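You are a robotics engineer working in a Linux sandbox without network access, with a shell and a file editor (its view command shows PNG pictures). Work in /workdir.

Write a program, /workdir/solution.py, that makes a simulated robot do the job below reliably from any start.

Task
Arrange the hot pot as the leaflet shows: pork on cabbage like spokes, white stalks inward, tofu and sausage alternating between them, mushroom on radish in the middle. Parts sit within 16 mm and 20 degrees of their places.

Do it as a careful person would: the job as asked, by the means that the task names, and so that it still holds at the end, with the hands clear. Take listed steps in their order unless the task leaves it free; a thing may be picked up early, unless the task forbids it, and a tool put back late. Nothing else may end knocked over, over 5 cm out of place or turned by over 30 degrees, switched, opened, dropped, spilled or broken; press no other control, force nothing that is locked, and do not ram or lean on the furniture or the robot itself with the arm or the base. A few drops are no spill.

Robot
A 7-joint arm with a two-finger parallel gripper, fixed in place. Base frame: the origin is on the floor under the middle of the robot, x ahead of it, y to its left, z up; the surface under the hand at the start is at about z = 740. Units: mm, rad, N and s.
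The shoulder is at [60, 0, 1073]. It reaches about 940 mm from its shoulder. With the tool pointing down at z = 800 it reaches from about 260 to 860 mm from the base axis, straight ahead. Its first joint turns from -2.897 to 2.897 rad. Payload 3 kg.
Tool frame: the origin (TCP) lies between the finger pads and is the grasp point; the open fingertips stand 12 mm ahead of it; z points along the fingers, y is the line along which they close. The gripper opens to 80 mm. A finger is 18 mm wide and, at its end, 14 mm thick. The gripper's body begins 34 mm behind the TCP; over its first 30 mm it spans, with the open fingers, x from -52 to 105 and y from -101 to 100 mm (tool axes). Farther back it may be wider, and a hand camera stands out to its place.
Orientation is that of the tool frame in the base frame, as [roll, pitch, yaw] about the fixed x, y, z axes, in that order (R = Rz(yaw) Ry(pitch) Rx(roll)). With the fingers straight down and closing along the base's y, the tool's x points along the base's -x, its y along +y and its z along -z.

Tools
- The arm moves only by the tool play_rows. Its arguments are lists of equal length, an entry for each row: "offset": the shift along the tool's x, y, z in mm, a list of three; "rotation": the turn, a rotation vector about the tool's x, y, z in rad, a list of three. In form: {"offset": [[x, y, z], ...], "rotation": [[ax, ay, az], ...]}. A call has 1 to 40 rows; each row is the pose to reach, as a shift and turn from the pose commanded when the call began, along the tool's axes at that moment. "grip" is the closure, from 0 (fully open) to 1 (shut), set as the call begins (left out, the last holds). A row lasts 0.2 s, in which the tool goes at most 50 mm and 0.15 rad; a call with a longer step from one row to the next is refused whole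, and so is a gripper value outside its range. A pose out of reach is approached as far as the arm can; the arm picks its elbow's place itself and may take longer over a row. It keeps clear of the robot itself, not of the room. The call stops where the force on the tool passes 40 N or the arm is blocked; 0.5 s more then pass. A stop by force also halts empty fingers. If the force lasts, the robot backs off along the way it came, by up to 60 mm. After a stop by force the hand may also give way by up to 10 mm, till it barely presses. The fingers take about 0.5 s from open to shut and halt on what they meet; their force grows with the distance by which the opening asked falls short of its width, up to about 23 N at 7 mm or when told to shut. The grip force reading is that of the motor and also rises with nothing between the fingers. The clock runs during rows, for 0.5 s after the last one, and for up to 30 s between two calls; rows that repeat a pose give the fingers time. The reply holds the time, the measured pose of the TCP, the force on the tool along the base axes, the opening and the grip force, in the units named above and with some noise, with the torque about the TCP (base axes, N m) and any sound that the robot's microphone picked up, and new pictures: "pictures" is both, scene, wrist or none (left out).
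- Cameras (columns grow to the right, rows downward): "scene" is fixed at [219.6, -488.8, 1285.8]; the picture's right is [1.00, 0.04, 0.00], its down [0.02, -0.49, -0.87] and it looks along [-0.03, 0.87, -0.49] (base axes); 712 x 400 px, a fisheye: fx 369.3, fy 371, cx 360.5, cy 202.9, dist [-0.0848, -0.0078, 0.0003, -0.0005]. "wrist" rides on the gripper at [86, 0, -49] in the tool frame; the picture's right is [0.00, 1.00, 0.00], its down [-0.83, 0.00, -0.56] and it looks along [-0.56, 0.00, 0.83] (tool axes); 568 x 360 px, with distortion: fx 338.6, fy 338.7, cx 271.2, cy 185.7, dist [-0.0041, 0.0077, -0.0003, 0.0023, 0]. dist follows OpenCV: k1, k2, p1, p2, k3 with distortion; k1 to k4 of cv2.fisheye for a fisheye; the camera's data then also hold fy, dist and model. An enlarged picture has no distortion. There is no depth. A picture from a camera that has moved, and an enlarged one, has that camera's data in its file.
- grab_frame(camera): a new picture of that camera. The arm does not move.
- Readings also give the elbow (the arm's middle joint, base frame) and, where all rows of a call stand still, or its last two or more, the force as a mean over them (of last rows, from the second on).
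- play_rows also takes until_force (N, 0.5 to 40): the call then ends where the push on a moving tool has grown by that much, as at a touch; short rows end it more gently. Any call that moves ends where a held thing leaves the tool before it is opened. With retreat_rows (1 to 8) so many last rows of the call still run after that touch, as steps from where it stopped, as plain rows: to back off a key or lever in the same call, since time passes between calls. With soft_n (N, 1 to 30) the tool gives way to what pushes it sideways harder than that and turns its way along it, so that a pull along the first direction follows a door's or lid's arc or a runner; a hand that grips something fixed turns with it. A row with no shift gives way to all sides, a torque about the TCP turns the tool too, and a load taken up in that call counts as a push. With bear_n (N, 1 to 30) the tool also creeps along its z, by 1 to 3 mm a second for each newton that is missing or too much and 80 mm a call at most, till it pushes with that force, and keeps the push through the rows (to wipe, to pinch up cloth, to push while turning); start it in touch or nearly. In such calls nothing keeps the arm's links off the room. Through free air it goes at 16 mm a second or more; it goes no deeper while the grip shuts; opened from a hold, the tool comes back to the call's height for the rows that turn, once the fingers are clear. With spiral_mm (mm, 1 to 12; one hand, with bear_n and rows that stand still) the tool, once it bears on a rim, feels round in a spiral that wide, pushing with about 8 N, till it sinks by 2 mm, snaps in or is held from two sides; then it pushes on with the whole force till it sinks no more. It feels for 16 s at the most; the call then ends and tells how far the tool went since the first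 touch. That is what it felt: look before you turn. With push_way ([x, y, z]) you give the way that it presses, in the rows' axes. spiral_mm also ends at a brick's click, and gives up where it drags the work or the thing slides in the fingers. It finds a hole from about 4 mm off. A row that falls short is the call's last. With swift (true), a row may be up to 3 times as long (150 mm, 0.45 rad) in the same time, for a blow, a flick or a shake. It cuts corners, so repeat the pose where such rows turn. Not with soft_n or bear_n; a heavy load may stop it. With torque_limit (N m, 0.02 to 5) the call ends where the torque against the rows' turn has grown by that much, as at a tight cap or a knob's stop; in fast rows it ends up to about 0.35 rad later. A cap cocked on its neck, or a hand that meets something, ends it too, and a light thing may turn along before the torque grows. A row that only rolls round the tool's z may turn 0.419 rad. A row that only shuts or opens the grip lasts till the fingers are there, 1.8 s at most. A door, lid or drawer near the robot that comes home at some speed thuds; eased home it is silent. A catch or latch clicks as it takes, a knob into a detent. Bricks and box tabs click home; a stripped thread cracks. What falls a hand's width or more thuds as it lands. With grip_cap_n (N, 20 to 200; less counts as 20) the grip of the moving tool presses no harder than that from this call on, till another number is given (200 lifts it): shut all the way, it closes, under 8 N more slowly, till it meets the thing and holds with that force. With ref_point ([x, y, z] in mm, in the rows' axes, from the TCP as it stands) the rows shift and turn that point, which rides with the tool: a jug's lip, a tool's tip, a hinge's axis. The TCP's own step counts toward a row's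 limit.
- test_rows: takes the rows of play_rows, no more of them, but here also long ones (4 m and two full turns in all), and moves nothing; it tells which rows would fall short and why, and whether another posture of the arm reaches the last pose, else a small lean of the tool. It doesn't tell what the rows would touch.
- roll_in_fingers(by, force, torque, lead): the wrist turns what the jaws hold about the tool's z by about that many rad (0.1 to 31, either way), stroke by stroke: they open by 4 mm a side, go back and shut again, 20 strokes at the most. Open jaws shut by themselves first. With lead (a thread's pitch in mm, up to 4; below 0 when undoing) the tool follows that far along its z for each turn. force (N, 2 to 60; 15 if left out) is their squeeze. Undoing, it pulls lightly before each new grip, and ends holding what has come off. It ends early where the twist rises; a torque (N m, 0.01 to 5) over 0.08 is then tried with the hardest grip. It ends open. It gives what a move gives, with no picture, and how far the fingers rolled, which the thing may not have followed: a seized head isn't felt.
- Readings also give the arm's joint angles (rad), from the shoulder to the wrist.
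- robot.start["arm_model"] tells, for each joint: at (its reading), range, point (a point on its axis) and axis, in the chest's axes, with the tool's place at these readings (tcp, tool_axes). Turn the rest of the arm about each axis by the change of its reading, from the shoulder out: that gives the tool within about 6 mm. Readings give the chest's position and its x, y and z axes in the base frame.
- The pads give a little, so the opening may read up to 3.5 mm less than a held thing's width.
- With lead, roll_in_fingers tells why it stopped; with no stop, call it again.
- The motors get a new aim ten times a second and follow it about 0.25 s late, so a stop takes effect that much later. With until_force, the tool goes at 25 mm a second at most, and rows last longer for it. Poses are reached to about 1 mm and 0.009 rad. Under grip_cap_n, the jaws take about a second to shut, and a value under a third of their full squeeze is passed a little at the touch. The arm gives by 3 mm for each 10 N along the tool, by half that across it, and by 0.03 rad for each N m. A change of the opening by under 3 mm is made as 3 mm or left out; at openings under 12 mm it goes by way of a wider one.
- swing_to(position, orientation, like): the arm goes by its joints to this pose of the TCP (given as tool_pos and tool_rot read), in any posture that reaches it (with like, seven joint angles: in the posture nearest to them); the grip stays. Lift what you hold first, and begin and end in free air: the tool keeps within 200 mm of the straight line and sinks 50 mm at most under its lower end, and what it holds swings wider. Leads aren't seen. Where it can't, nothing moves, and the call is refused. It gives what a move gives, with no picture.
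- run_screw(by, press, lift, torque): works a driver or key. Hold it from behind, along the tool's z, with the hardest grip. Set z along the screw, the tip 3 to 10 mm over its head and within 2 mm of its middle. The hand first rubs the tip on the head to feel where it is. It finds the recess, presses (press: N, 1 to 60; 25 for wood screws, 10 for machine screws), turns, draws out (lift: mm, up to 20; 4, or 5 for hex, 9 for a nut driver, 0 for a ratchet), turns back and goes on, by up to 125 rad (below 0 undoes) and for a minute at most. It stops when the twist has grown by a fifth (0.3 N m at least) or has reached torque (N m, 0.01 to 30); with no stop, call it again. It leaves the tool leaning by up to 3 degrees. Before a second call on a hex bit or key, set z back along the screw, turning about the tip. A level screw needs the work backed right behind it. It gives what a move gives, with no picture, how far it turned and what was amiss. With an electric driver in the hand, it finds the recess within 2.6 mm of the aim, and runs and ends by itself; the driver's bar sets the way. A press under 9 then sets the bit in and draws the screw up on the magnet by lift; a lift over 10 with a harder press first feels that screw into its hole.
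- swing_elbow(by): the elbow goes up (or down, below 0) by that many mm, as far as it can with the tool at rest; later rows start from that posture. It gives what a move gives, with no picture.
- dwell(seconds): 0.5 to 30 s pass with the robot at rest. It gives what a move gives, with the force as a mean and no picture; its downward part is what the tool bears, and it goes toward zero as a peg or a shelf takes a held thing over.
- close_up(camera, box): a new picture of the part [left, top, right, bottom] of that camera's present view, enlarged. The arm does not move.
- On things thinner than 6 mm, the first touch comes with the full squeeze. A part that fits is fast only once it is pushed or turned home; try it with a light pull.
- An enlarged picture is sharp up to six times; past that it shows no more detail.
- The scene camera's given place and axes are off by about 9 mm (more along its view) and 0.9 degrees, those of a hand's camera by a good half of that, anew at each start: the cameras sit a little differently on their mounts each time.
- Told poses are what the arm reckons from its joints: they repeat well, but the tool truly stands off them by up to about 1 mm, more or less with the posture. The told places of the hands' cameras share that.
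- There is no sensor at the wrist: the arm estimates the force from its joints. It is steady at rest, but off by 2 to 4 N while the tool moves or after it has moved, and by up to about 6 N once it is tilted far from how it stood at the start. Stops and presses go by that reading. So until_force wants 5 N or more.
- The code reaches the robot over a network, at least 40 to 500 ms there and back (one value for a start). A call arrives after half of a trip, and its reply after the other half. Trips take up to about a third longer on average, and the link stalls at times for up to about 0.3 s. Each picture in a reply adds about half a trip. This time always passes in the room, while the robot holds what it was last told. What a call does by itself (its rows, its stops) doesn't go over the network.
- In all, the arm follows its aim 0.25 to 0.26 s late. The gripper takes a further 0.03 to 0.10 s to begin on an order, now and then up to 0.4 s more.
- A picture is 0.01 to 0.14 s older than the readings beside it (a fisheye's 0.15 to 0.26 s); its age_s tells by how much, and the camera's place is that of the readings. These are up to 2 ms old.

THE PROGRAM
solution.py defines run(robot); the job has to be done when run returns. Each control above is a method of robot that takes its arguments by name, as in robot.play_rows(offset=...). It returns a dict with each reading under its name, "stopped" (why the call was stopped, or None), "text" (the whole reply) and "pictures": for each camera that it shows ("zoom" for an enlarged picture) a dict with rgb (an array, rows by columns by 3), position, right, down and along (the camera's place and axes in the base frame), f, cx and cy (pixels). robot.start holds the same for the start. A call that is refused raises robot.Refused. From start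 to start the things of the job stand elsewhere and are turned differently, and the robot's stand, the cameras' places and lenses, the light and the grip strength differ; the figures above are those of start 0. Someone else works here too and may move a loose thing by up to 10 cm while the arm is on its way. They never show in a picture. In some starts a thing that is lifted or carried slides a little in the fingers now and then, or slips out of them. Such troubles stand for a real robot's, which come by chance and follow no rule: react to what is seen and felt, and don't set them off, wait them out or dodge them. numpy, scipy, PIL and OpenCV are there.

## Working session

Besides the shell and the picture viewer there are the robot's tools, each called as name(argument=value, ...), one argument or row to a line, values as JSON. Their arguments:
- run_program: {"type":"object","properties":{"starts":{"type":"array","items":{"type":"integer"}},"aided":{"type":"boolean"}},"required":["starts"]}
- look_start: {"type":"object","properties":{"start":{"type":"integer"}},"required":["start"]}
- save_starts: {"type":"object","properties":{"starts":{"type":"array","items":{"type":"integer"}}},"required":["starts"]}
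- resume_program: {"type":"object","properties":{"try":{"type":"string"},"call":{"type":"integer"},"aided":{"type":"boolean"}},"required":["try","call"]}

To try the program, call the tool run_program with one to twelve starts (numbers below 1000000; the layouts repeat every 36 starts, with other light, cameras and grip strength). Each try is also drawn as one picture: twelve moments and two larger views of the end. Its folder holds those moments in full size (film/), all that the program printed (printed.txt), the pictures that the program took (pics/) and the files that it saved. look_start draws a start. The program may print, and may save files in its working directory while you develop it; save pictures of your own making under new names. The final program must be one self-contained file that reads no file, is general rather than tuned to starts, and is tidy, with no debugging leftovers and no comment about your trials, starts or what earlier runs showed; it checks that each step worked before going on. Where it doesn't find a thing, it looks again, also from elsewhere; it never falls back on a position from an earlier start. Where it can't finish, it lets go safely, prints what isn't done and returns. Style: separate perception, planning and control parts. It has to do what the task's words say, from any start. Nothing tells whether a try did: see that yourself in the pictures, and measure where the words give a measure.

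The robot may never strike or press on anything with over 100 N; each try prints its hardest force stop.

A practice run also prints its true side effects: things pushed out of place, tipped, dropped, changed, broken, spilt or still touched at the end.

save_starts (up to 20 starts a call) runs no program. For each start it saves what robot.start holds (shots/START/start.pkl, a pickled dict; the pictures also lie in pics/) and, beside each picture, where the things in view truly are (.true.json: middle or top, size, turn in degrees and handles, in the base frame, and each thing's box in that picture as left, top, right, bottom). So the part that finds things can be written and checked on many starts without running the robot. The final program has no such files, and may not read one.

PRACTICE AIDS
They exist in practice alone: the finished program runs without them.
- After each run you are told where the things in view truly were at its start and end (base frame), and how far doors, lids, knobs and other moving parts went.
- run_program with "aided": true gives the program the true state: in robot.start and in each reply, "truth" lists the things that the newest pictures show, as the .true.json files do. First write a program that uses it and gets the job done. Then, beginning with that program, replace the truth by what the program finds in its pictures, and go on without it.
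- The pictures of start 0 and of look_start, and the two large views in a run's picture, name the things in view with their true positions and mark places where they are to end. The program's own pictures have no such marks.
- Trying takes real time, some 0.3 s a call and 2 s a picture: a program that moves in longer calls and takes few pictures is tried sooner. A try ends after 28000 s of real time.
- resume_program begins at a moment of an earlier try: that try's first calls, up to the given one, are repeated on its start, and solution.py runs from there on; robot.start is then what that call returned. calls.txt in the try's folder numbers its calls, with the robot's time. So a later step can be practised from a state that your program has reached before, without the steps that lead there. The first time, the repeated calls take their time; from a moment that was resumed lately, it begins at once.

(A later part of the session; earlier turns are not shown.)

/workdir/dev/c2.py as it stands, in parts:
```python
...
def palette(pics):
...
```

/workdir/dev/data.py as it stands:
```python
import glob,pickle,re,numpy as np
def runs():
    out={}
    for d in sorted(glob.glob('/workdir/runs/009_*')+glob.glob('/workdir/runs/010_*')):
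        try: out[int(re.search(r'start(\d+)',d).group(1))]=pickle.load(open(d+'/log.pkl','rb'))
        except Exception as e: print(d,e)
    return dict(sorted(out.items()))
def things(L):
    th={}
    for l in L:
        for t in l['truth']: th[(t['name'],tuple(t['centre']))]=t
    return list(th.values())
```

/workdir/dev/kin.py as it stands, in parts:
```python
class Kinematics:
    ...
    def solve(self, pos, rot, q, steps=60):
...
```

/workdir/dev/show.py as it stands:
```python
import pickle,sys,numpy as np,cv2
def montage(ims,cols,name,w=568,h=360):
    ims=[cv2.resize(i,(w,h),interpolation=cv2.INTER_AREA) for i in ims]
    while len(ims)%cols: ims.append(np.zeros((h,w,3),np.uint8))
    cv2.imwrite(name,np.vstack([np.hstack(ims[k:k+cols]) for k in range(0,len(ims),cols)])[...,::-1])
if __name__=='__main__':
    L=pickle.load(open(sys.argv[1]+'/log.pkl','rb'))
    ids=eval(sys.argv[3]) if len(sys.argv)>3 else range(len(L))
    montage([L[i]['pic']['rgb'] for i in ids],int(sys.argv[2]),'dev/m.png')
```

```bash
cd /workdir && cat > src/a_head.py <<'E'
"""Arranges a hot pot as its leaflet shows, working from the wrist camera alone.

The file has five parts: what is known beforehand, perception, planning, control and the job itself.
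Lengths are in mm, angles in rad, and poses are 4 x 4 matrices in the base frame.
"""
import itertools
from dataclasses import dataclass, field

import cv2
import numpy as np
from scipy import ndimage
from scipy.spatial import ConvexHull
from scipy.spatial.transform import Rotation


# ======================================================================================================
# Geometry
# ======================================================================================================

UP = np.array([0.0, 0.0, 1.0])


def turn(vector):
    return Rotation.from_rotvec(vector).as_matrix()


def spin(angle):
    return turn(np.multiply.outer(angle, UP))


def pose_of(position=(0, 0, 0), rotation=np.eye(3)):
    position, rotation = np.asarray(position, float), np.asarray(rotation, float)
    pose = np.zeros(np.broadcast_shapes(position.shape[:-1], rotation.shape[:-2]) + (4, 4))
    pose[..., :3, :3], pose[..., :3, 3], pose[..., 3, 3] = rotation, position, 1
    return pose


def apply(pose, points):
    return np.asarray(points, float) @ np.swapaxes(pose[..., :3, :3], -1, -2) + pose[..., None, :3, 3]


def shifted(pose, offset):
    return pose_of(pose[..., :3, 3] + offset, pose[..., :3, :3])


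def wrapped(angle, period=2 * np.pi):
    return (angle + period / 2) % period - period / 2


def heading(pose):
    return np.arctan2(pose[..., 1, 0], pose[..., 0, 0])


def angle_between(a, b):
    return np.arctan2(np.linalg.norm(np.cross(a, b), axis=-1), np.sum(a * b, axis=-1))


def circle(radius, count):
    angles = np.arange(count) * 2 * np.pi / count
    return radius * np.column_stack([np.cos(angles), np.sin(angles)])


def mirrored(half_outline):
    return [(x, side * y) for x, y in half_outline for side in (1, -1)]


def layers(*outlines_at_heights):
    return np.array([(x, y, z) for outline, z in outlines_at_heights for x, y in outline], float)


class Solid:
    """A convex body, given by its corners. Its edges are kept as short segments."""

    def __init__(self, corners, step=4.0):
        self.corners = np.asarray(corners, float)
        self.size = np.ptp(self.corners, axis=0)
        self.radius = np.linalg.norm(self.corners, axis=1).max()
        hull = ConvexHull(self.corners)
        self.planes, face_of = np.unique(hull.equations.round(5) + 0.0, axis=0, return_inverse=True)
        middles, spans, sides = [], [], []
        for triangle, neighbours in enumerate(hull.neighbors):
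            for opposite, other in enumerate(neighbours):
                if face_of[triangle] < face_of[other]:
                    a, b = self.corners[np.delete(hull.simplices[triangle], opposite)]
                    count = int(np.ceil(np.linalg.norm(b - a) / step))
                    middles += [a + (b - a) * (k + 0.5) / count for k in range(count)]
                    spans += [(b - a) / count] * count
                    sides += [(face_of[triangle], face_of[other])] * count
        self.middles, self.spans, self.sides = np.array(middles), np.array(spans), np.array(sides)
        self.sharp = angle_between(*self.planes[self.sides.T, :3]) > 1.0

    @classmethod
    def prism(cls, outline, height, step=4.0):
        return cls(layers((outline, -height / 2), (outline, height / 2)), step)

    @classmethod
    def box(cls, x, y, z, step=4.0):
        return cls.prism(mirrored([(-x / 2, y / 2), (x / 2, y / 2)]), z, step)

    def distance(self, pose, points):
        """How far the points are outside the body at this pose, at the least; negative inside."""
        normals = self.planes[:, :3] @ pose[:3, :3].T
        return (points @ normals.T + (self.planes[:, 3] - normals @ pose[:3, 3])).max(axis=-1)


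# ======================================================================================================
# What is known beforehand: the things, the leaflet's plan and the hand
# ======================================================================================================

TABLE_Z = 740.0
POT_RADIUS, POT_RIM_Z = 148.9, 791.0
POT_FLOOR_RADIUS, POT_FLOOR_Z = 133.0, 746.0
HANDLE = Solid.box(42, 90, 16)
HANDLE_REACH, HANDLE_Z = 163.0, 781.0
BOARD = Solid.box(235, 300, 12, step=10)
LEAFLET = Solid(layers((mirrored([(-210, 96), (210, 96)]), 0), (mirrored([(-210, 1), (210, 1)]), 265)), step=12)


@dataclass(frozen=True, eq=False)
class Kind:
    name: str
    solid: Solid
    count: int
    symmetry: int      # like positions in a full turn about its own z; 0 for round things
    grip: float        # opening asked for, which holds it and leaves no dent


CABBAGE = Kind("cabbage", Solid.prism(mirrored(
    [(-39, 9), (-35, 14), (-28, 16.5), (-10, 18.7), (24, 21), (33, 18), (39, 10)]), 16), 6, 1, 36.5)
PORK = Kind("pork", Solid.prism(mirrored(
    [(-31, 9), (-29.5, 14), (-24, 16.3), (24, 16.3), (29.5, 14), (31, 9)]), 12), 6, 1, 30.0)
TOFU = Kind("tofu", Solid.box(32, 32, 24), 3, 4, 30.5)
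SAUSAGE = Kind("sausage", Solid.prism(circle(16.6, 20), 20, step=6), 3, 0, 31.5)
RADISH = Kind("radish", Solid.prism(circle(28, 24), 18, step=8), 1, 0, 54.0)
MUSHROOM = Kind("mushroom", Solid(layers(
    (circle(20, 16), -9.5), (circle(22, 16), -4), (circle(17.5, 16), 4), (circle(8, 16), 9)), step=9), 1, 0, 42.0)
KINDS = (CABBAGE, PORK, TOFU, SAUSAGE, RADISH, MUSHROOM)

# Colours as (redness, blueness, log brightness) against the counter's wood, each with its spread.
COLOURS = {
    "wood": [((0.0, 0.0, -0.05), (0.1, 0.09, 0.22)), ((-0.1, -0.1, -0.65), (0.14, 0.14, 0.35))],
    "teal": [((-1.4, 0.84, -0.4), (0.2, 0.16, 0.25)), ((-1.25, 0.65, -1.1), (0.25, 0.22, 0.4))],
    "brown": [((0.25, 0.06, -0.8), (0.14, 0.14, 0.25)), ((0.35, -0.1, -1.3), (0.16, 0.15, 0.25))],
    "pot": [((-0.71, 0.6, -0.75), (0.13, 0.11, 0.22)), ((-0.45, 0.38, -1.45), (0.2, 0.15, 0.3))],
    "cabbage": [((-0.3, 0.35, 0.05), (0.15, 0.18, 0.18)), ((-0.5, -0.35, 0.0), (0.16, 0.2, 0.25)),
                ((-0.95, -0.7, -0.1), (0.22, 0.25, 0.3)), ((-0.95, -0.5, -0.9), (0.25, 0.3, 0.35))],
    "pork": [((-0.05, 0.26, -0.05), (0.12, 0.09, 0.22)), ((0.26, 0.2, -0.25), (0.13, 0.1, 0.2)),
             ((0.6, 0.15, -0.4), (0.15, 0.1, 0.25)), ((0.6, -0.35, -0.9), (0.22, 0.2, 0.3))],
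    "tofu": [((-0.26, 0.3, 0.0), (0.09, 0.09, 0.2)), ((-0.5, 0.2, -0.6), (0.18, 0.11, 0.3))],
    "sausage": [((0.12, 0.45, -0.8), (0.22, 0.14, 0.3)), ((0.3, 0.1, -1.5), (0.22, 0.18, 0.3))],
    "radish": [((-0.35, 0.62, 0.17), (0.14, 0.18, 0.15)), ((-0.5, 0.1, -0.45), (0.15, 0.2, 0.3))],
    "mushroom": [((0.75, -0.15, -1.0), (0.17, 0.16, 0.25)), ((1.0, -0.42, -1.55), (0.17, 0.16, 0.3))],
}
SURFACES = ("wood", "teal", "brown", "pot")
E
cat > src/b_view.py <<'E'


# ======================================================================================================
# Perception
# ======================================================================================================

def ramp(value, low, high):
    return np.clip((value - low) / (high - low), 0, 1)


def blur(image, sigma):
    return cv2.GaussianBlur(image, (0, 0), sigma)


def gradient(image):
    return cv2.Sobel(image, cv2.CV_32F, 1, 0, scale=1 / 8), cv2.Sobel(image, cv2.CV_32F, 0, 1, scale=1 / 8)


def tool_pose(reading):
    return pose_of(reading["tool_pos"], Rotation.from_euler("xyz", reading["tool_rot"]).as_matrix())


class View:
    """An undistorted wrist picture, with the pose of the camera and of the tool."""

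    def __init__(self, picture, tool, gap):
        self.lens = np.array([[picture["f"], 0, picture["cx"]],
                              [0, picture.get("fy", picture["f"]), picture["cy"]], [0, 0, 1]])
        self.rgb = np.ascontiguousarray(picture["rgb"])
        self.valid = np.ones(self.rgb.shape[:2], np.uint8)
        if picture.get("dist") is not None:
            distortion = np.array(picture["dist"], float)
            self.rgb = cv2.undistort(self.rgb, self.lens, distortion)
            self.valid = cv2.undistort(self.valid * 255, self.lens, distortion) // 255
        axes = np.column_stack([picture["right"], picture["down"], picture["along"]])
        self.told = self.camera = pose_of(picture["position"], Rotation.from_matrix(axes).as_matrix())
        self.tool, self.gap = tool, gap
        self.shares = None

    @property
    def eye(self):
        return self.camera[:3, 3]

    def correct(self, mount):
        self.camera = self.told @ pose_of(mount[:3], turn(mount[3:6]))

    def project(self, points):
        image = (points - self.eye) @ self.camera[:3, :3] @ self.lens.T
        return image[..., :2] / np.maximum(image[..., 2:], 1e-3)

    def onto_plane(self, pixels, z):
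        rays = np.column_stack([pixels, np.ones(len(pixels))]) @ np.linalg.inv(self.lens).T @ self.camera[:3, :3].T
        return self.eye[:2] + rays[:, :2] * (z - self.eye[2]) / np.minimum(rays[:, 2:], -1e-3)

    def sample(self, image, points):
        """The image's values where a 2-D array of points appears; 0 outside the picture."""
        pixels = np.clip(self.project(points), -1e4, 1e4).astype(np.float32)
        return cv2.remap(image, pixels[..., 0], pixels[..., 1], cv2.INTER_LINEAR)

    def covered_by(self, corners, margin=0):
        """The mask of the pixels that a convex body with these corners covers."""
        depth = (corners - self.eye) @ self.camera[:3, 2] - 10
        cuts = [a + (b - a) * da / (da - db) for a, da in zip(corners, depth) if da > 0
                for b, db in zip(corners, depth) if db <= 0]
        mask = np.zeros_like(self.valid)
        if (depth > 0).any():
            outline = cv2.convexHull(self.project(np.vstack([corners[depth > 0], *cuts])).round().astype(np.int32))
            cv2.fillConvexPoly(mask, outline, 1)
            if margin:
                cv2.polylines(mask, [outline], True, 1, 2 * margin)
        return mask > 0

    def mask_fingers(self):
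        for side in (1, -1):
            for part in FINGER_PARTS:
                corners = (part + (0, self.gap / 2, 0)) * (1, side, 1)
                self.valid[self.covered_by(apply(self.tool, corners), 3)] = 0


class Palette:
    """Tells materials apart. Colours are taken against the counter's wood, which evens out light and camera."""

    def __init__(self, views):
        pixels = np.vstack([blur(v.rgb, 1)[::4, ::4].reshape(-1, 3) for v in views]).astype(float) + 1
        green = pixels[:, 1]
        red, blue = np.log(pixels[:, 0] / green), np.log(pixels[:, 2] / green)
        wood = (green > 90) & (-0.6 < blue) & (blue < -0.1) & (-0.08 < red) & (red < 0.35)
        usual = np.median(blue[wood & (green > 150) & (green < 215)])
        wood &= (usual - 0.15 < blue) & (blue < usual + 0.06 + 0.003 * np.maximum(green - 200, 0))
        self.level = np.median(green[wood])
        bins = [(level, wood & (abs(green - level) <= 4)) for level in range(100, 256, 8)]
        levels, reds, blues = np.array([(level, np.median(red[members]), np.median(blue[members]))
                                        for level, members in bins if members.sum() > 60]).T
        scale = np.arange(256.0)
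        unclipped = levels * np.exp(reds) < 250
        self.red = scale * np.exp(np.interp(scale, levels[unclipped], reds[unclipped]))
        self.blue = scale * np.exp(np.interp(scale, levels, blues))
        self.unit = np.maximum(scale - self.blue, 8) + 4

    def features(self, rgb):
        green = rgb[..., 1].round().astype(int)
        return ((rgb[..., 0] - np.minimum(self.red[green], 255)) / self.unit[green],
                (rgb[..., 2] - self.blue[green]) / self.unit[green])

    def classify(self, view):
        """Stores in the view how likely each pixel is of each material."""
        rgb = blur(view.rgb.astype(np.float32), 0.7)
        green = rgb[..., 1].round().astype(np.uint8)
        brightness = np.log((np.arange(256) + 4) / self.level)
        glare = 1 + ramp(np.arange(256), 235, 255)
        view.shares = {}
        for name, shades in COLOURS.items():
            view.shares[name] = 0
            for (red, blue, light), spread in shades:
                red_spread, blue_spread = (np.hypot(s * self.unit * glare, 1.5) for s in spread[:2])
                tables = [np.minimum(self.red + red * self.unit, 255), 1 / red_spread,
                          np.minimum(self.blue + blue * self.unit, 255), 1 / blue_spread,
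                          ((brightness - light) / spread[2]) ** 2]
                red_mean, red_gain, blue_mean, blue_gain, miss = (cv2.LUT(green, np.float32(t)) for t in tables)
                miss += ((rgb[..., 0] - red_mean) * red_gain) ** 2 + ((rgb[..., 2] - blue_mean) * blue_gain) ** 2
                view.shares[name] += np.float32(1 / len(shades) / np.prod(spread)) / (1 + miss / 8) ** 5.5
        view.backdrop = sum(view.shares[name] for name in SURFACES) + 0.02
        view.clutter = sum(view.shares[kind.name] for kind in KINDS)


def likeness(view, name):
    """For each pixel, the chance that it shows this material and not what is usually around it."""
    own = view.shares[name]
    rest = view.backdrop - own + view.clutter if name in SURFACES else view.backdrop + 0.25 * (view.clutter - own)
    return own / (own + rest)


class Patch:
    """The part of a view around one thing, seen head on and prepared for scoring outlines of that thing."""

    def __init__(self, view, chance, centre, reach, grain=0.6):
        along = (centre - view.eye) / np.linalg.norm(centre - view.eye)
        right = np.cross(view.camera[:3, 1], along)
        right /= np.linalg.norm(right)
        self.axes = np.column_stack([right, np.cross(along, right), along])
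        self.eye, self.half, self.grain = view.eye, int(reach / grain), grain
        self.focal = np.linalg.norm(centre - view.eye) / grain
        lens = np.array([[self.focal, 0, self.half], [0, self.focal, self.half], [0, 0, 1]])
        to_view = view.lens @ view.camera[:3, :3].T @ self.axes @ np.linalg.inv(lens)

        def warp(image, border=cv2.BORDER_REPLICATE):
            return cv2.warpPerspective(image, to_view, (2 * self.half + 1,) * 2,
                                       flags=cv2.INTER_LINEAR | cv2.WARP_INVERSE_MAP, borderMode=border)

        valid = warp(view.valid.astype(np.float32), cv2.BORDER_CONSTANT)
        valid[[0, -1]] = valid[:, [0, -1]] = 0
        seen = cv2.erode(valid, np.ones((7, 7)), borderValue=0)
        self.chance = warp(chance)
        inward = sum(np.dstack(gradient(blur(self.chance * valid, s) / (blur(valid, s) + 1e-3))) * s * 2.5 * share
                     for s, share in ((1.7, 0.35), (4, 0.35), (9, 0.3)))
        logs = np.log(blur(warp(view.rgb).astype(np.float32), 1.2) + 25)
        gx, gy = gradient(np.dstack([logs[..., 1], 2 * (logs[..., 0] - logs[..., 1]), 2 * (logs[..., 2] - logs[..., 1])]))
        energy = (gx ** 2 + gy ** 2).sum(axis=2)
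        scale = 1 / np.sqrt((energy + 1e-5) * (2 * blur(energy, 4) + 4e-4))
        across = np.dstack([(gx ** 2 - gy ** 2).sum(axis=2) * scale, 2 * (gx * gy).sum(axis=2) * scale])
        self.field = np.dstack([inward, across, np.ones_like(seen)]) * seen[..., None]

    def match(self, solid, poses):
        """For each pose: how well the picture bears out the body's outline, and the share of it that is in view."""
        rotations = self.axes.T @ poses[:, :3, :3]
        centres = (poses[:, :3, 3] - self.eye) @ self.axes
        eyes = -np.einsum("nij,ni->nj", rotations, centres)
        facing = eyes @ solid.planes[:, :3].T + solid.planes[:, 3] > 0
        first, second = facing[:, solid.sides[:, 0]], facing[:, solid.sides[:, 1]]
        which, edge = np.nonzero((first != second) | (first & solid.sharp))
        outline = (first != second)[which, edge]
        points = np.einsum("mij,mj->mi", rotations[which], solid.middles[edge]) + centres[which]
        spans = np.einsum("mij,mj->mi", rotations[which], solid.spans[edge])
        flat = points[:, :2] / points[:, 2:]
        tangent = (spans[:, :2] - flat * spans[:, 2:]) / points[:, 2:]
        length = np.linalg.norm(tangent, axis=1) + 1e-12
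        nx, ny = tangent[:, 1] / length, -tangent[:, 0] / length
        inside = (centres[:, :2] / centres[:, 2:])[which] - flat
        sign = np.sign(nx * inside[:, 0] + ny * inside[:, 1]) * outline
        column, row = np.clip(flat * self.focal + self.half + 0.5, 0, 2 * self.half).astype(int).T
        values = self.field[row, column]
        colour = sign * (values[:, 0] * nx + values[:, 1] * ny)
        edges = (values[:, 2] * (nx * nx - ny * ny) + values[:, 3] * 2 * nx * ny) * np.where(outline, 0.35, 0.25)
        girth = np.bincount(which, length * outline, len(poses)) + 1e-9
        return (np.bincount(which, (colour + edges) * length, len(poses)) / girth,
                np.bincount(which, values[:, 4] * length * outline, len(poses)) / girth)


def evolve(score, population, rounds, rng):
    """Differential evolution. Returns the best member and its score."""
    scores = score(population)
    for _ in range(rounds):
        count = len(population)
        leaders = population[np.argsort(-scores)[rng.integers(max(count // 6, 1), size=count)]]
        a, b = population[rng.integers(count, size=(2, count))]
        trial = population + rng.uniform(0.3, 0.9, (count, 1)) * (leaders - population + a - b)
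        trial = np.where(rng.random(trial.shape) < 0.85, trial, population)
        trial_scores = score(trial)
        better = trial_scores > scores
        population[better], scores[better] = trial[better], trial_scores[better]
    return population[scores.argmax()], scores.max()
E
cat >> src/a_head.py <<'E'

# Corners of one finger's two parts, in the tool frame with the jaws shut.
FINGER_PARTS = (layers((mirrored([(-10, 0), (10, 0)]) + [(-10, 15.5), (10, 15.5)], 12.5),
                       (mirrored([(-10, 0), (10, 0)]) + [(-10, 17), (10, 17)], -8)),
                layers(([(-11, 1), (11, 1), (-11, 18), (11, 18)], -6), ([(-12, 3), (12, 3), (-12, 34), (12, 34)], -34)))
E
cat > dev/lib.py <<'E'
import glob,sys,pickle,time,os
sys.path.insert(0,'/workdir/dev')
for f in sorted(glob.glob('/workdir/src/*.py')): exec(compile(open(f).read(),f,'exec'),globals())
from data import runs,things
from show import montage
np.set_printoptions(suppress=True,precision=2,linewidth=200)
def draw(im,v,solid,T,col=(255,0,0),k=1,off=(0,0)):
    eye=np.linalg.inv(T)[:3]@np.r_[v.eye,1];f=solid.planes@np.r_[eye,1]>0;a,b=f[solid.sides.T]
    for m,s in zip(solid.middles[(a!=b)|(a&solid.sharp)],solid.spans[(a!=b)|(a&solid.sharp)]):
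        q=(v.project(apply(T,[m-s/2,m+s/2]))-off+.5)*k-.5
        if abs(q).max()<5000: cv2.line(im,tuple((q[0]*16).astype(int)),tuple((q[1]*16).astype(int)),col,1,cv2.LINE_AA,4)
    return im
def crop(v,solid,T,size=200,extra=()):
    c=v.project(T[:3,3]);h=max(10,int(solid.radius*1.5*v.lens[0,0]/np.linalg.norm(T[:3,3]-v.eye)));k=size/2/h;o=c-h
    im=cv2.warpAffine(v.rgb,np.array([[k,0,(.5-o[0])*k-.5],[0,k,(.5-o[1])*k-.5]]),(size,size),flags=cv2.INTER_CUBIC)
    for E in extra: draw(im,v,solid,E,(0,0,255),k,o)
    return draw(im,v,solid,T,(255,0,0),k,o)
def sheet(ims,cols,name='dev/m.png'):
    ims=list(ims)
    while len(ims)%cols: ims.append(np.zeros_like(ims[0]))
    cv2.imwrite(name,np.vstack([np.hstack(ims[k:k+cols]) for k in range(0,len(ims),cols)])[...,::-1])
KN={'cab':CABBAGE,'por':PORK,'tof':TOFU,'blo':SAUSAGE,'rad':RADISH,'mus':MUSHROOM}
E
cat > dev/v1.py <<'E'
from lib import *
M=pickle.load(open('dev/mounts.pkl','rb'));R=runs();ims=[]
col=dict(wood=(90,70,30),teal=(0,70,90),brown=(60,30,20),pot=(50,50,50),cabbage=(0,255,0),pork=(255,60,60),tofu=(255,255,0),sausage=(255,0,255),radish=(255,255,255),mushroom=(255,140,0))
for s in(15,20,12,16,21,3):
    L=R[s];V=[View(l['pic'],tool_pose(l),80) for l in L[:-1]]
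    for v in V: v.correct(M[s]*[1,1,1,-1,-1,-1,0,0,0,0]);v.mask_fingers()
    P=Palette(V[2:11]);a=[i for i,l in enumerate(L) if l.get('thing',{}).get('name','').startswith('tofu')];g=[i for i,l in enumerate(L) if l.get('thing',{}).get('name','')=='veg']
    for i in(a[1],7,g[1]):
        v=V[i];t=time.time();P.classify(v);dt=time.time()-t;tot=v.backdrop+v.clutter
        im=sum((v.shares[k]/tot)[...,None]*c for k,c in col.items());im[v.valid==0]=v.rgb[v.valid==0]*[1,1,1.]*.5+[0,0,120];ims.append(im.astype(np.uint8))
print(dt);montage(ims,3,'dev/m.png',500,317)
E
python3 dev/v1.py
```

```text
0.03512740135192871
```

View /workdir/dev/m.png

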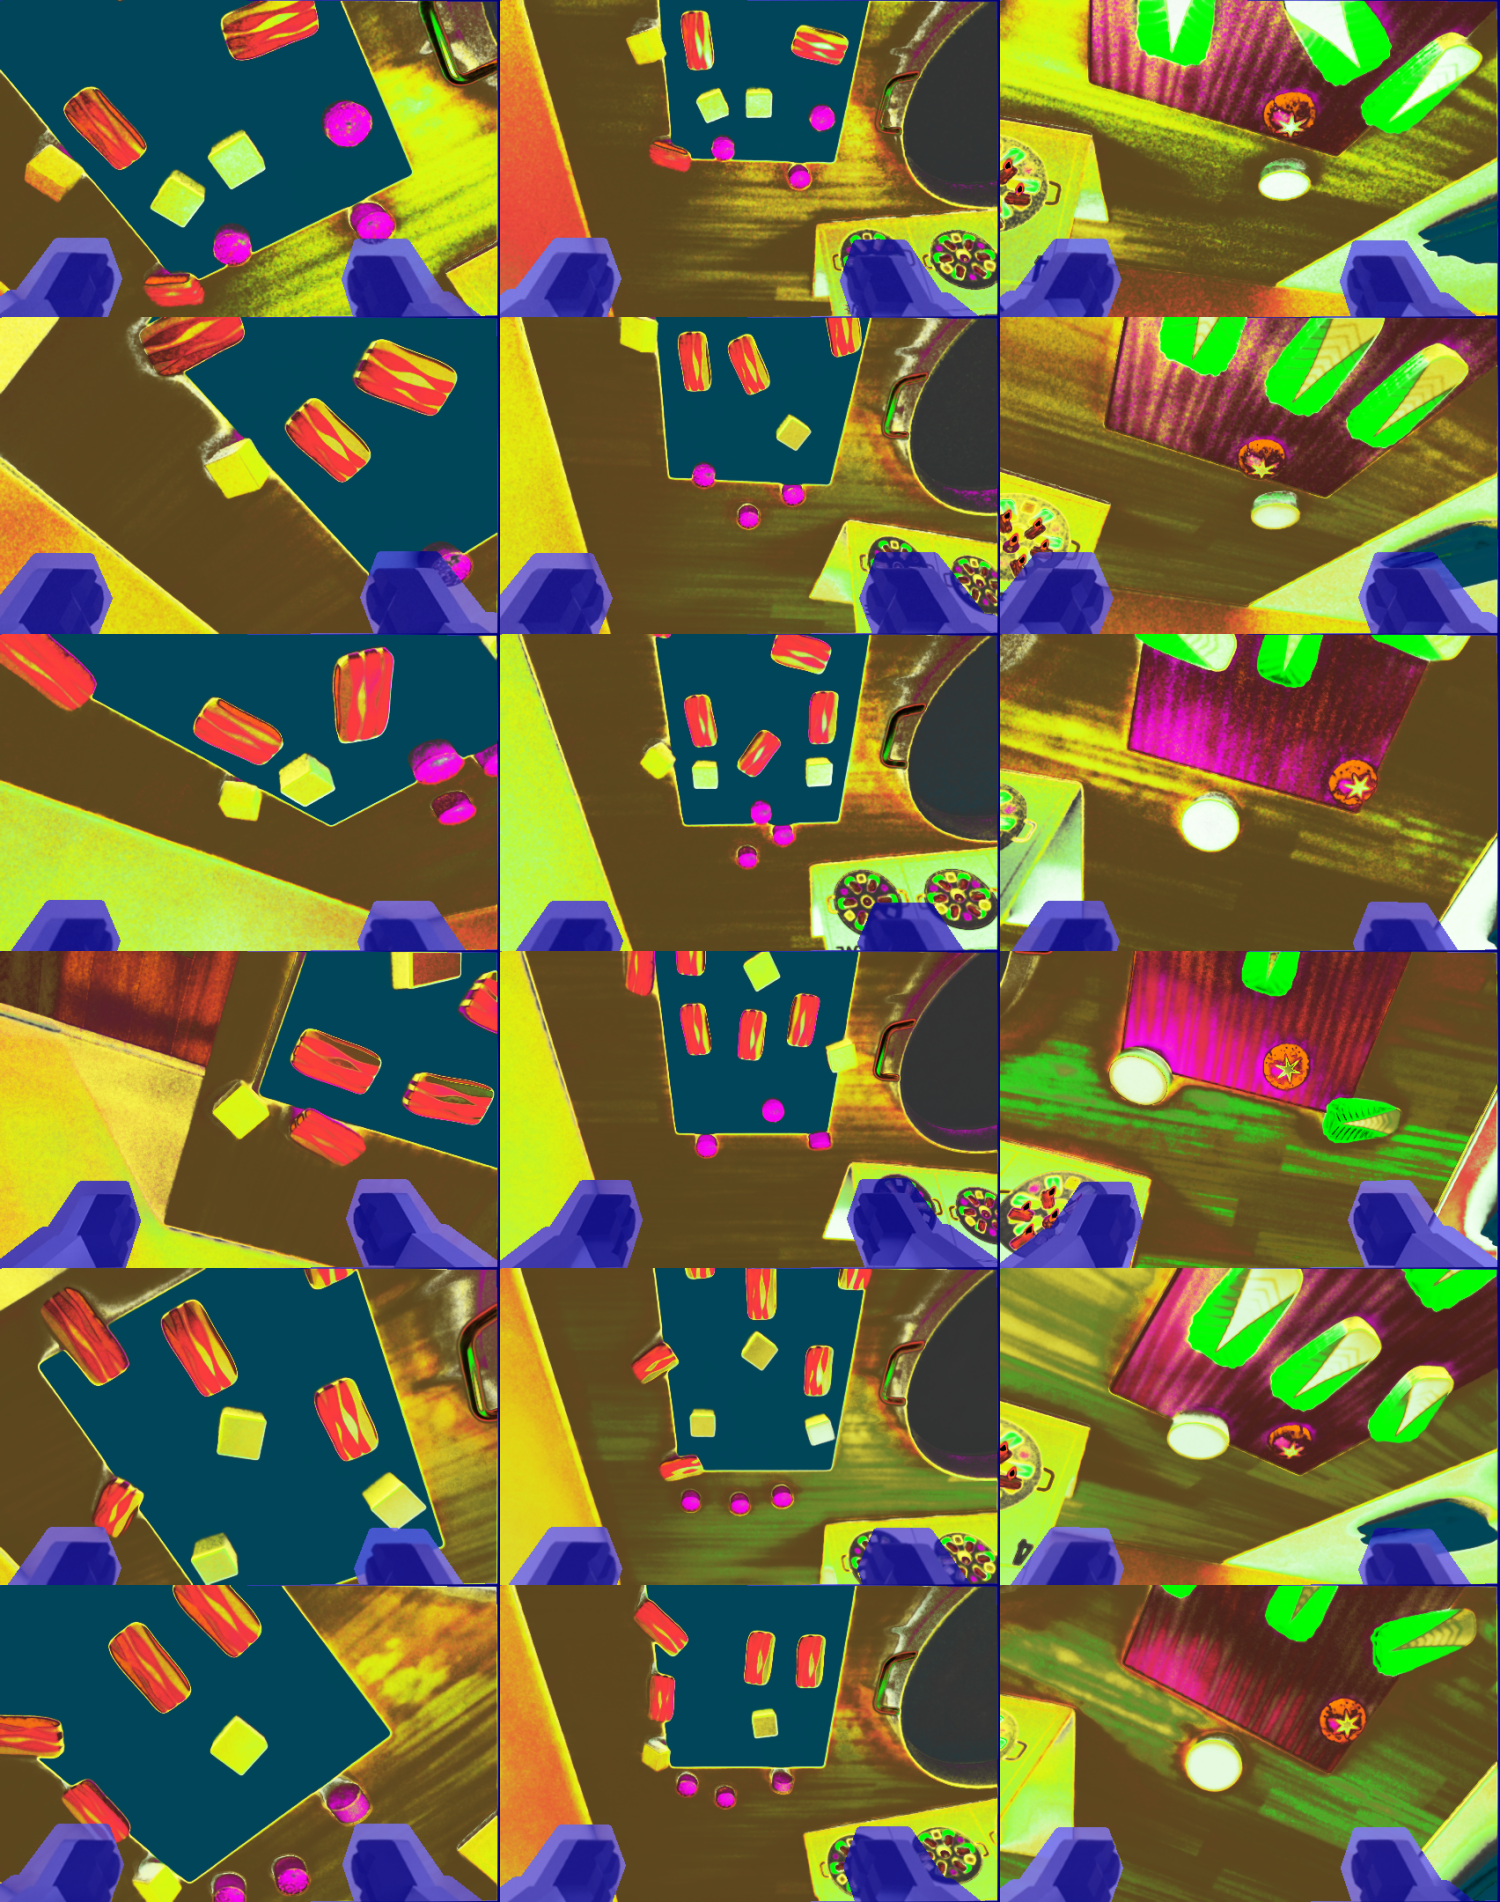

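```bash
cd /workdir && python3 - <<'E'
s=open('src/a_head.py').read()
i=s.index('# Corners of one finger');s=s[:i]+'''# Corners of one finger's two parts, in the tool frame with the jaws shut.
FINGER_PARTS = (layers((itertools.product((-7, 7), (0, 15)), 11.5), (itertools.product((-9, 9), (0, 15.5)), 7),
                       (itertools.product((-9, 9), (0, 16)), -8)),
                layers((itertools.product((-10, 10), (1, 17)), -7), (itertools.product((-11, 11), (3, 32)), -34)))
# Points of the open finger that the camera sees innermost and topmost.
FINGER_MARKS = np.array([(-7, 40, 10), (7.4, 47, 10)])
'''
s=s.replace('''HANDLE = Solid.box(42, 90, 16)
HANDLE_REACH, HANDLE_Z = 163.0, 781.0
''','''HANDLE_LINE = np.array([(152, 42, 781), (174, 38, 781), (179, 31, 781), (179, 0, 781)], float)
HANDLE = Solid(layers(*[(mirrored([(145, 47), (183, 42)]), z) for z in (34, 50)]))
''')
open('src/a_head.py','w').write(s)
E
cat > src/c_scene.py <<'E'


@dataclass(eq=False)
class Piece:
    kind: Kind
    pose: np.ndarray
    quality: float = 0.0
    views: list = field(default_factory=list)

    @property
    def centre(self):
        return self.pose[:3, 3]

    @property
    def tilt(self):
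        return angle_between(self.pose[:3, 2], UP)


class Scene:
    """Where everything is. The pot's frame stands on the counter: x along the handles, y away from the robot."""

    def __init__(self, pot):
        self.pot = pot
        self.boards, self.leaflet, self.pieces = [], None, []
        self.borders = {}

    def fixtures(self):
        bodies = [(HANDLE, self.pot), (HANDLE, self.pot @ pose_of(rotation=spin(np.pi)))]
        bodies += [(BOARD, board) for board in self.boards]
        return bodies + ([(LEAFLET, self.leaflet)] if self.leaflet is not None else [])

    def inside_counter(self, points):
        return np.min([offset - points @ normal for normal, offset in self.borders.values()], axis=0)

    def pot_distance(self, points):
        radius, z = np.linalg.norm(points[..., :2] - self.pot[:2, 3], axis=-1), points[..., 2]
        foot = np.array([POT_FLOOR_RADIUS + 2, POT_FLOOR_Z - 2])
        wall = np.array([POT_RADIUS - 1.5, POT_RIM_Z - 2]) - foot
        share = np.clip(((radius - foot[0]) * wall[0] + (z - foot[1]) * wall[1]) / (wall @ wall), 0, 1)
        to_wall = np.hypot(radius - foot[0] - share * wall[0], z - foot[1] - share * wall[1]) - 2
        return np.minimum(to_wall, np.maximum(z - POT_FLOOR_Z, radius - foot[0]))

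    def distance(self, points, pieces=(), ground=True, horizon=30):
        """How far each point is from the nearest thing, if that is within the horizon; negative inside it."""
        flat = points.reshape(-1, 3)
        low, high = flat.min(axis=0) - horizon, flat.max(axis=0) + horizon
        nearest = np.minimum(self.pot_distance(points), horizon)
        if ground:
            nearest = np.minimum(nearest, points[..., 2] - TABLE_Z)
        if "wall" in self.borders:
            normal, offset = self.borders["wall"]
            nearest = np.minimum(nearest, offset - points @ normal)
        for solid, pose in self.fixtures() + [(piece.kind.solid, piece.pose) for piece in pieces]:
            corners = apply(pose, solid.corners)
            first, last = corners.min(axis=0), corners.max(axis=0)
            if (first < high).all() and (last > low).all():
                near = ((points > first - horizon) & (points < last + horizon)).all(axis=-1)
                nearest[near] = np.minimum(nearest[near], solid.distance(pose, points[near]))
        return nearest

    def unrest(self, solid, poses, pieces):
        """By how many mm each pose sinks into other things, and by how many it lacks support on some side."""
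        points = apply(poses, solid.middles[::2])
        gaps = self.distance(points, pieces, horizon=10)
        outward = (points[..., :2] - poses[:, None, :2, 3]) @ circle(1, 8).T
        support = np.where(outward > -2, gaps[..., None], 10).min(axis=1).max(axis=1)
        return np.maximum(-gaps.min(axis=1), 0), np.maximum(support, 0)


def plan_grid(frame, x_range, y_range, z, grain):
    x, y = np.meshgrid(np.arange(*x_range, grain), np.arange(*y_range, grain))
    return np.dstack([np.dstack([x, y]) @ frame[:2, :2].T + frame[:2, 3], np.full(x.shape, float(z))])


def merged(views, images, points, masks=None):
    """The mean of the views' images at these points, steep near views counting most, and the weight of it."""
    total = weight = 0
    for view, image, mask in zip(views, images, masks or [view.valid for view in views]):
        ray = view.eye - points
        share = view.sample(np.float32(mask), points) * (ray[..., 2] * 400 / (ray ** 2).sum(axis=-1)) ** 4
        total, weight = total + share * view.sample(np.float32(image), points), weight + share
    return np.float32(total / (weight + 1e-9)), weight


def spot_pot(view):
    """The middle of the pot, as a dark disc on the bright counter, or None."""
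    points = plan_grid(pose_of(view.eye), (-700, 700), (-700, 700), POT_RIM_Z, 4)
    grey = view.rgb.mean(axis=2)
    seen = view.sample(np.float32(view.valid), points)
    bright = view.sample(np.float32(ramp(grey / np.percentile(grey, 90), 0.45, 0.7)), points) * seen
    radius = np.hypot(*np.mgrid[-45:46, -45:46]) * 4
    means, shares = [], []
    for low, high in ((POT_RADIUS + 4, POT_RADIUS + 22), (POT_RADIUS - 22, POT_RADIUS - 4)):
        ring = np.float32((low < radius) & (radius < high))
        shares.append(cv2.filter2D(seen, -1, ring / ring.sum()))
        means.append(cv2.filter2D(bright, -1, ring / ring.sum()) / (shares[-1] + 1e-3))
    score = (means[0] - means[1]) * ramp(np.minimum(*shares), 0.2, 0.6)
    return points.reshape(-1, 3)[score.argmax(), :2] if score.max() > 0.5 else None


def rim_pixels(view, centre, width):
    """The pixels where the dark pot ends, sought within this width of the expected rim."""
    radii = POT_RADIUS + np.arange(-width - 4, width + 4.1, 0.25)
    flat = centre + circle(1, 180)[:, None] * radii[:, None]
    points = np.dstack([flat, np.full(flat.shape[:2], POT_RIM_Z)])
    rise = ndimage.gaussian_filter1d(view.sample(view.rgb.astype(np.float32).mean(axis=2), points), 4, order=1)
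    rows, peak = np.arange(len(rise)), rise[:, 16:-16].argmax(axis=1) + 16
    good = (view.sample(view.valid, points) > 0).all(axis=1) & (rise[rows, peak] > 2)
    return view.project(points[rows, peak][good & (peak > 16) & (peak < len(radii) - 17)])


def rim_misses(view, pixels, centre):
    return np.linalg.norm(view.onto_plane(pixels, POT_RIM_Z) - centre, axis=1) - POT_RADIUS


def finger_marks(views):
    """The innermost column and the top row of each open fingertip in the picture."""
    still = np.percentile([view.rgb.mean(axis=2) for view in views], 75, axis=0)
    top, half = len(still) * 2 // 3, still.shape[1] * 2
    still = cv2.resize(still[top:], None, fx=4, fy=4)
    labels = ndimage.label(still < 0.55 * np.percentile(still, 2) + 0.45 * np.median(still))[0]
    marks = []
    for side, part in ((-1, labels[:, :half]), (1, labels[:, half:])):
        rows, columns = np.nonzero(labels == np.bincount(part.ravel(), minlength=2)[1:].argmax() + 1)
        middle = columns[rows <= rows.min() + 6].mean()
        marks += [side * (side * columns).min() - side / 2, rows[abs(columns - middle) < 10].min(initial=rows.max()) - 0.5]
    return (np.array(marks) + 0.5) / 4 - 0.5 + [0, top, 0, top]


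def robust_steps(misses, values, guess, spread, scale, rounds=5):
    """Gauss-Newton steps on misses(values) -> (outlier-prone, trusted), with a prior around the guess."""
    for _ in range(rounds):
        loose, firm = misses(values)
        now = np.concatenate([loose, firm])
        slopes = np.column_stack([(np.concatenate(misses(values + step)) - now) / step.sum()
                                  for step in np.diag(np.minimum(spread, 10) / 100)])
        weights = np.concatenate([1 / 16 / (1 + (loose / scale) ** 2), np.ones(len(firm))])
        values = values - np.linalg.solve(slopes.T @ (slopes * weights[:, None]) + np.diag(spread ** -2.0),
                                          slopes.T @ (weights * now) + (values - guess) / spread ** 2)
    return values


RIM_STAGES = ((18, 4), (7, 1), (4, 0.5), (3, 0.4))


def calibrate(views, centre):
    """How the camera truly sits on the hand, from the fingertips and from the pot's rim seen from all round.

    Returns that correction and the pot's middle, or None if the views do not agree."""
    marks = finger_marks(views)
    points = apply(views[0].tool, np.vstack([FINGER_MARKS * (1, -1, 1), FINGER_MARKS]))

    def misses(x):
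        for view in views:
            view.correct(x)
        return (np.concatenate([rim_misses(view, pixels, x[6:]) for view, pixels in zip(views, rims)]),
                views[0].project(points)[[0, 1, 2, 3], [0, 1, 0, 1]] - marks)

    values = guess = np.concatenate([np.zeros(6), centre])
    for width, scale in RIM_STAGES:
        for view in views:
            view.correct(values)
        rims = [rim_pixels(view, values[6:], width) for view in views]
        values = robust_steps(misses, values, guess, np.array([6, 6, 8, 0.009, 0.009, 0.009, 1e3, 1e3]), scale)
    rim, fingers = misses(values)
    if (abs(rim) < 1).sum() < 70 * len(views) or abs(fingers).max() > 3:
        return None
    return values[:6], values[6:]


def trace_pot(view, centre):
    """The pot's middle from its rim near the expected place, or None if the rim is not there."""
    guess = centre
    for width, scale in RIM_STAGES:
        pixels = rim_pixels(view, centre, width)
        centre = robust_steps(lambda x: (rim_misses(view, pixels, x), []), centre, guess, np.full(2, 30.0), scale)
    return centre if (abs(rim_misses(view, pixels, centre)) < 1.2).sum() >= 45 else None


def pot_pose(views, palette, centre):
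    """The pot's frame, from its golden handles."""
    line = np.vstack([np.linspace(a, b, 8) for a, b in zip(HANDLE_LINE, HANDLE_LINE[1:])])
    line = np.vstack([line * (x, y, 1) for x in (1, -1) for y in (1, -1)])
    yaws = np.arctan2(centre[1], centre[0]) + np.radians(np.arange(-180, 0, 0.5))
    points = apply(pose_of([*centre, 0], spin(yaws)), line)
    score = 0
    for view in views:
        red, blue = palette.features(view.rgb.astype(np.float32))
        gold = np.float32(ramp(-blue, 0.25, 0.7) * ramp(red, -0.5, -0.2) * view.valid)
        score = score + view.sample(blur(gold, 1.5), points).mean(axis=1)
    return pose_of([*centre, TABLE_Z], spin(yaws[ndimage.gaussian_filter1d(score, 3, mode="wrap").argmax()]))


def find_border(views, pot, angle, offsets, span):
    """The straight line where the counter's wood ends, in the given direction from the pot."""
    woods = [likeness(v, "wood") * 0.5 + ramp(v.rgb[..., 1] / np.percentile(v.rgb[..., 1], 90), 0.3, 0.7) * 0.5
             for v in views]
    best = (-np.inf, None)
    for skew in np.radians(np.arange(-9, 10)):
        frame = pot @ pose_of(rotation=spin(angle + skew))
        wood, weight = merged(views, woods, plan_grid(frame, offsets, span, TABLE_Z, 3))
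        seen = np.minimum(weight[:, :-3], weight[:, 3:]) > 0.01
        drop = ((wood[:, :-3] - wood[:, 3:]) * seen).mean(axis=0)
        offset = offsets[0] + 3 * drop.argmax() + 4.5
        best = max(best, (drop.max(), (frame[:3, 0], frame[:3, 0] @ frame[:3, 3] + offset)), key=lambda b: b[0])
    return best[1]


def fit_upright(solid, views, chances, guess, spread, rng):
    """Fits a large thing that stands on the counter. Returns its pose and how well it matches."""
    patches = [Patch(view, chance, guess[:3, 3], solid.radius + 90, 2.0) for view, chance in zip(views, chances)]

    def poses(x):
        return guess @ pose_of(x * (1, 1, 0), spin(x[..., 2]))

    def score(x):
        return sum(patch.match(solid, poses(x))[0] for patch in patches)

    starts = rng.uniform(-1, 1, (400, 3)) * spread
    best, value = evolve(score, starts[np.argsort(-score(starts))[:30]], 25, rng)
    return poses(best), value / (sum(patch.match(solid, poses(best[None]))[1][0] for patch in patches) + 0.3)


def facing_views(views, point, count):
    return sorted(views, key=lambda view: angle_between(point - view.eye, view.camera[:3, 2]))[:count]


def find_furniture(views, pot, rng):
    """The counter's borders, the two boards and the leaflet."""
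    scene = Scene(pot)
    scene.borders = {"wall": find_border(views, pot, 0, (500, 760), (-200, 300)),
                     "front": find_border(views, pot, -np.pi / 2, (165, 360), (-500, 500)),
                     "end": find_border(views, pot, np.pi, (500, 760), (-300, 200))}
    points = plan_grid(pot, (-700, 700), (-300, 300), TABLE_Z + BOARD.size[2], 4)
    for name in ("brown", "teal"):
        chances = [likeness(view, name) + (name == "brown") * likeness(view, "sausage") for view in views]
        image = merged(views, chances, points)[0] * (scene.inside_counter(points) > 0)
        middle = points.reshape(-1, 3)[cv2.blur(image, tuple((BOARD.size[:2] / 4).astype(int))).argmax()]
        near = [views.index(view) for view in facing_views(views, middle, 3)]
        guess = pose_of(middle - UP * BOARD.size[2] / 2, pot[:3, :3])
        scene.boards.append(fit_upright(BOARD, [views[k] for k in near], [chances[k] for k in near],
                                        guess, (20, 20, 0.25), rng)[0])
    guess = pot @ pose_of((0, 315, 0))
    near = facing_views(views, guess[:3, 3], 5)
    scene.leaflet = fit_upright(LEAFLET, near, [1 - likeness(view, "wood") for view in near],
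                                guess, (80, 60, 0.3), rng)[0]
    return scene
E
cat > dev/s1.py <<'E'
from lib import *
R=runs();ims=[];out={};rng=np.random.default_rng(0)
for s,L in R.items():
    t0=time.time();V=[View(l['pic'],tool_pose(l),80) for l in L[:-1]];pot=[t for t in things(L) if t['name']=='shallow pot'][0]
    c0=[spot_pot(v) for v in V[:3]];c=c0[2]
    m,c=calibrate(V[2:6],c)
    for v in V: v.correct(m);v.mask_fingers()
    P=Palette(V[2:11]);T=pot_pose(V[2:6],P,c)
    for v in V[2:11]: P.classify(v)
    S=find_furniture(V[2:11],T,rng);I=np.linalg.inv(T);f=lambda X:np.r_[(I@X)[:2,3],np.degrees(heading(I@X))].round().astype(int)
    print(s,[None if x is None else int(np.linalg.norm(x-pot['centre'][:2])) for x in c0],(c-pot['centre'][:2]).round(1),round(np.degrees(heading(T))-pot['yaw'],1),[(int(o-n@T[:3,3]),int(np.degrees(np.arctan2(*(n@T[:3,:3])[1::-1])))) for n,o in S.borders.values()],*[f(b) for b in S.boards],f(S.leaflet),round(time.time()-t0,1))
    out[s]=(m,P.__dict__,S.__dict__)
    for i in(7,9):
        im=V[i].rgb.copy()
        for so,X in S.fixtures(): draw(im,V[i],so,X)
        for n,o in S.borders.values():
            d=np.cross(UP,n);p0=T[:3,3]+n*(o-n@T[:3,3])
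            for k in range(-600,600,25):
                q=V[i].project(p0+d*k)
                if abs(q).max()<2000: cv2.circle(im,tuple(q.astype(int)),2,(0,0,255),-1)
        ims.append(im)
pickle.dump(out,open('dev/scenes.pkl','wb'));montage(ims,5,'dev/m.png',380,240)
E
python3 dev/s1.py
```

```text
Traceback (most recent call last):
  File "/workdir/dev/s1.py", line 6, in <module>
    m,c=calibrate(V[2:6],c)
    ^^^
TypeError: cannot unpack non-iterable NoneType object
```

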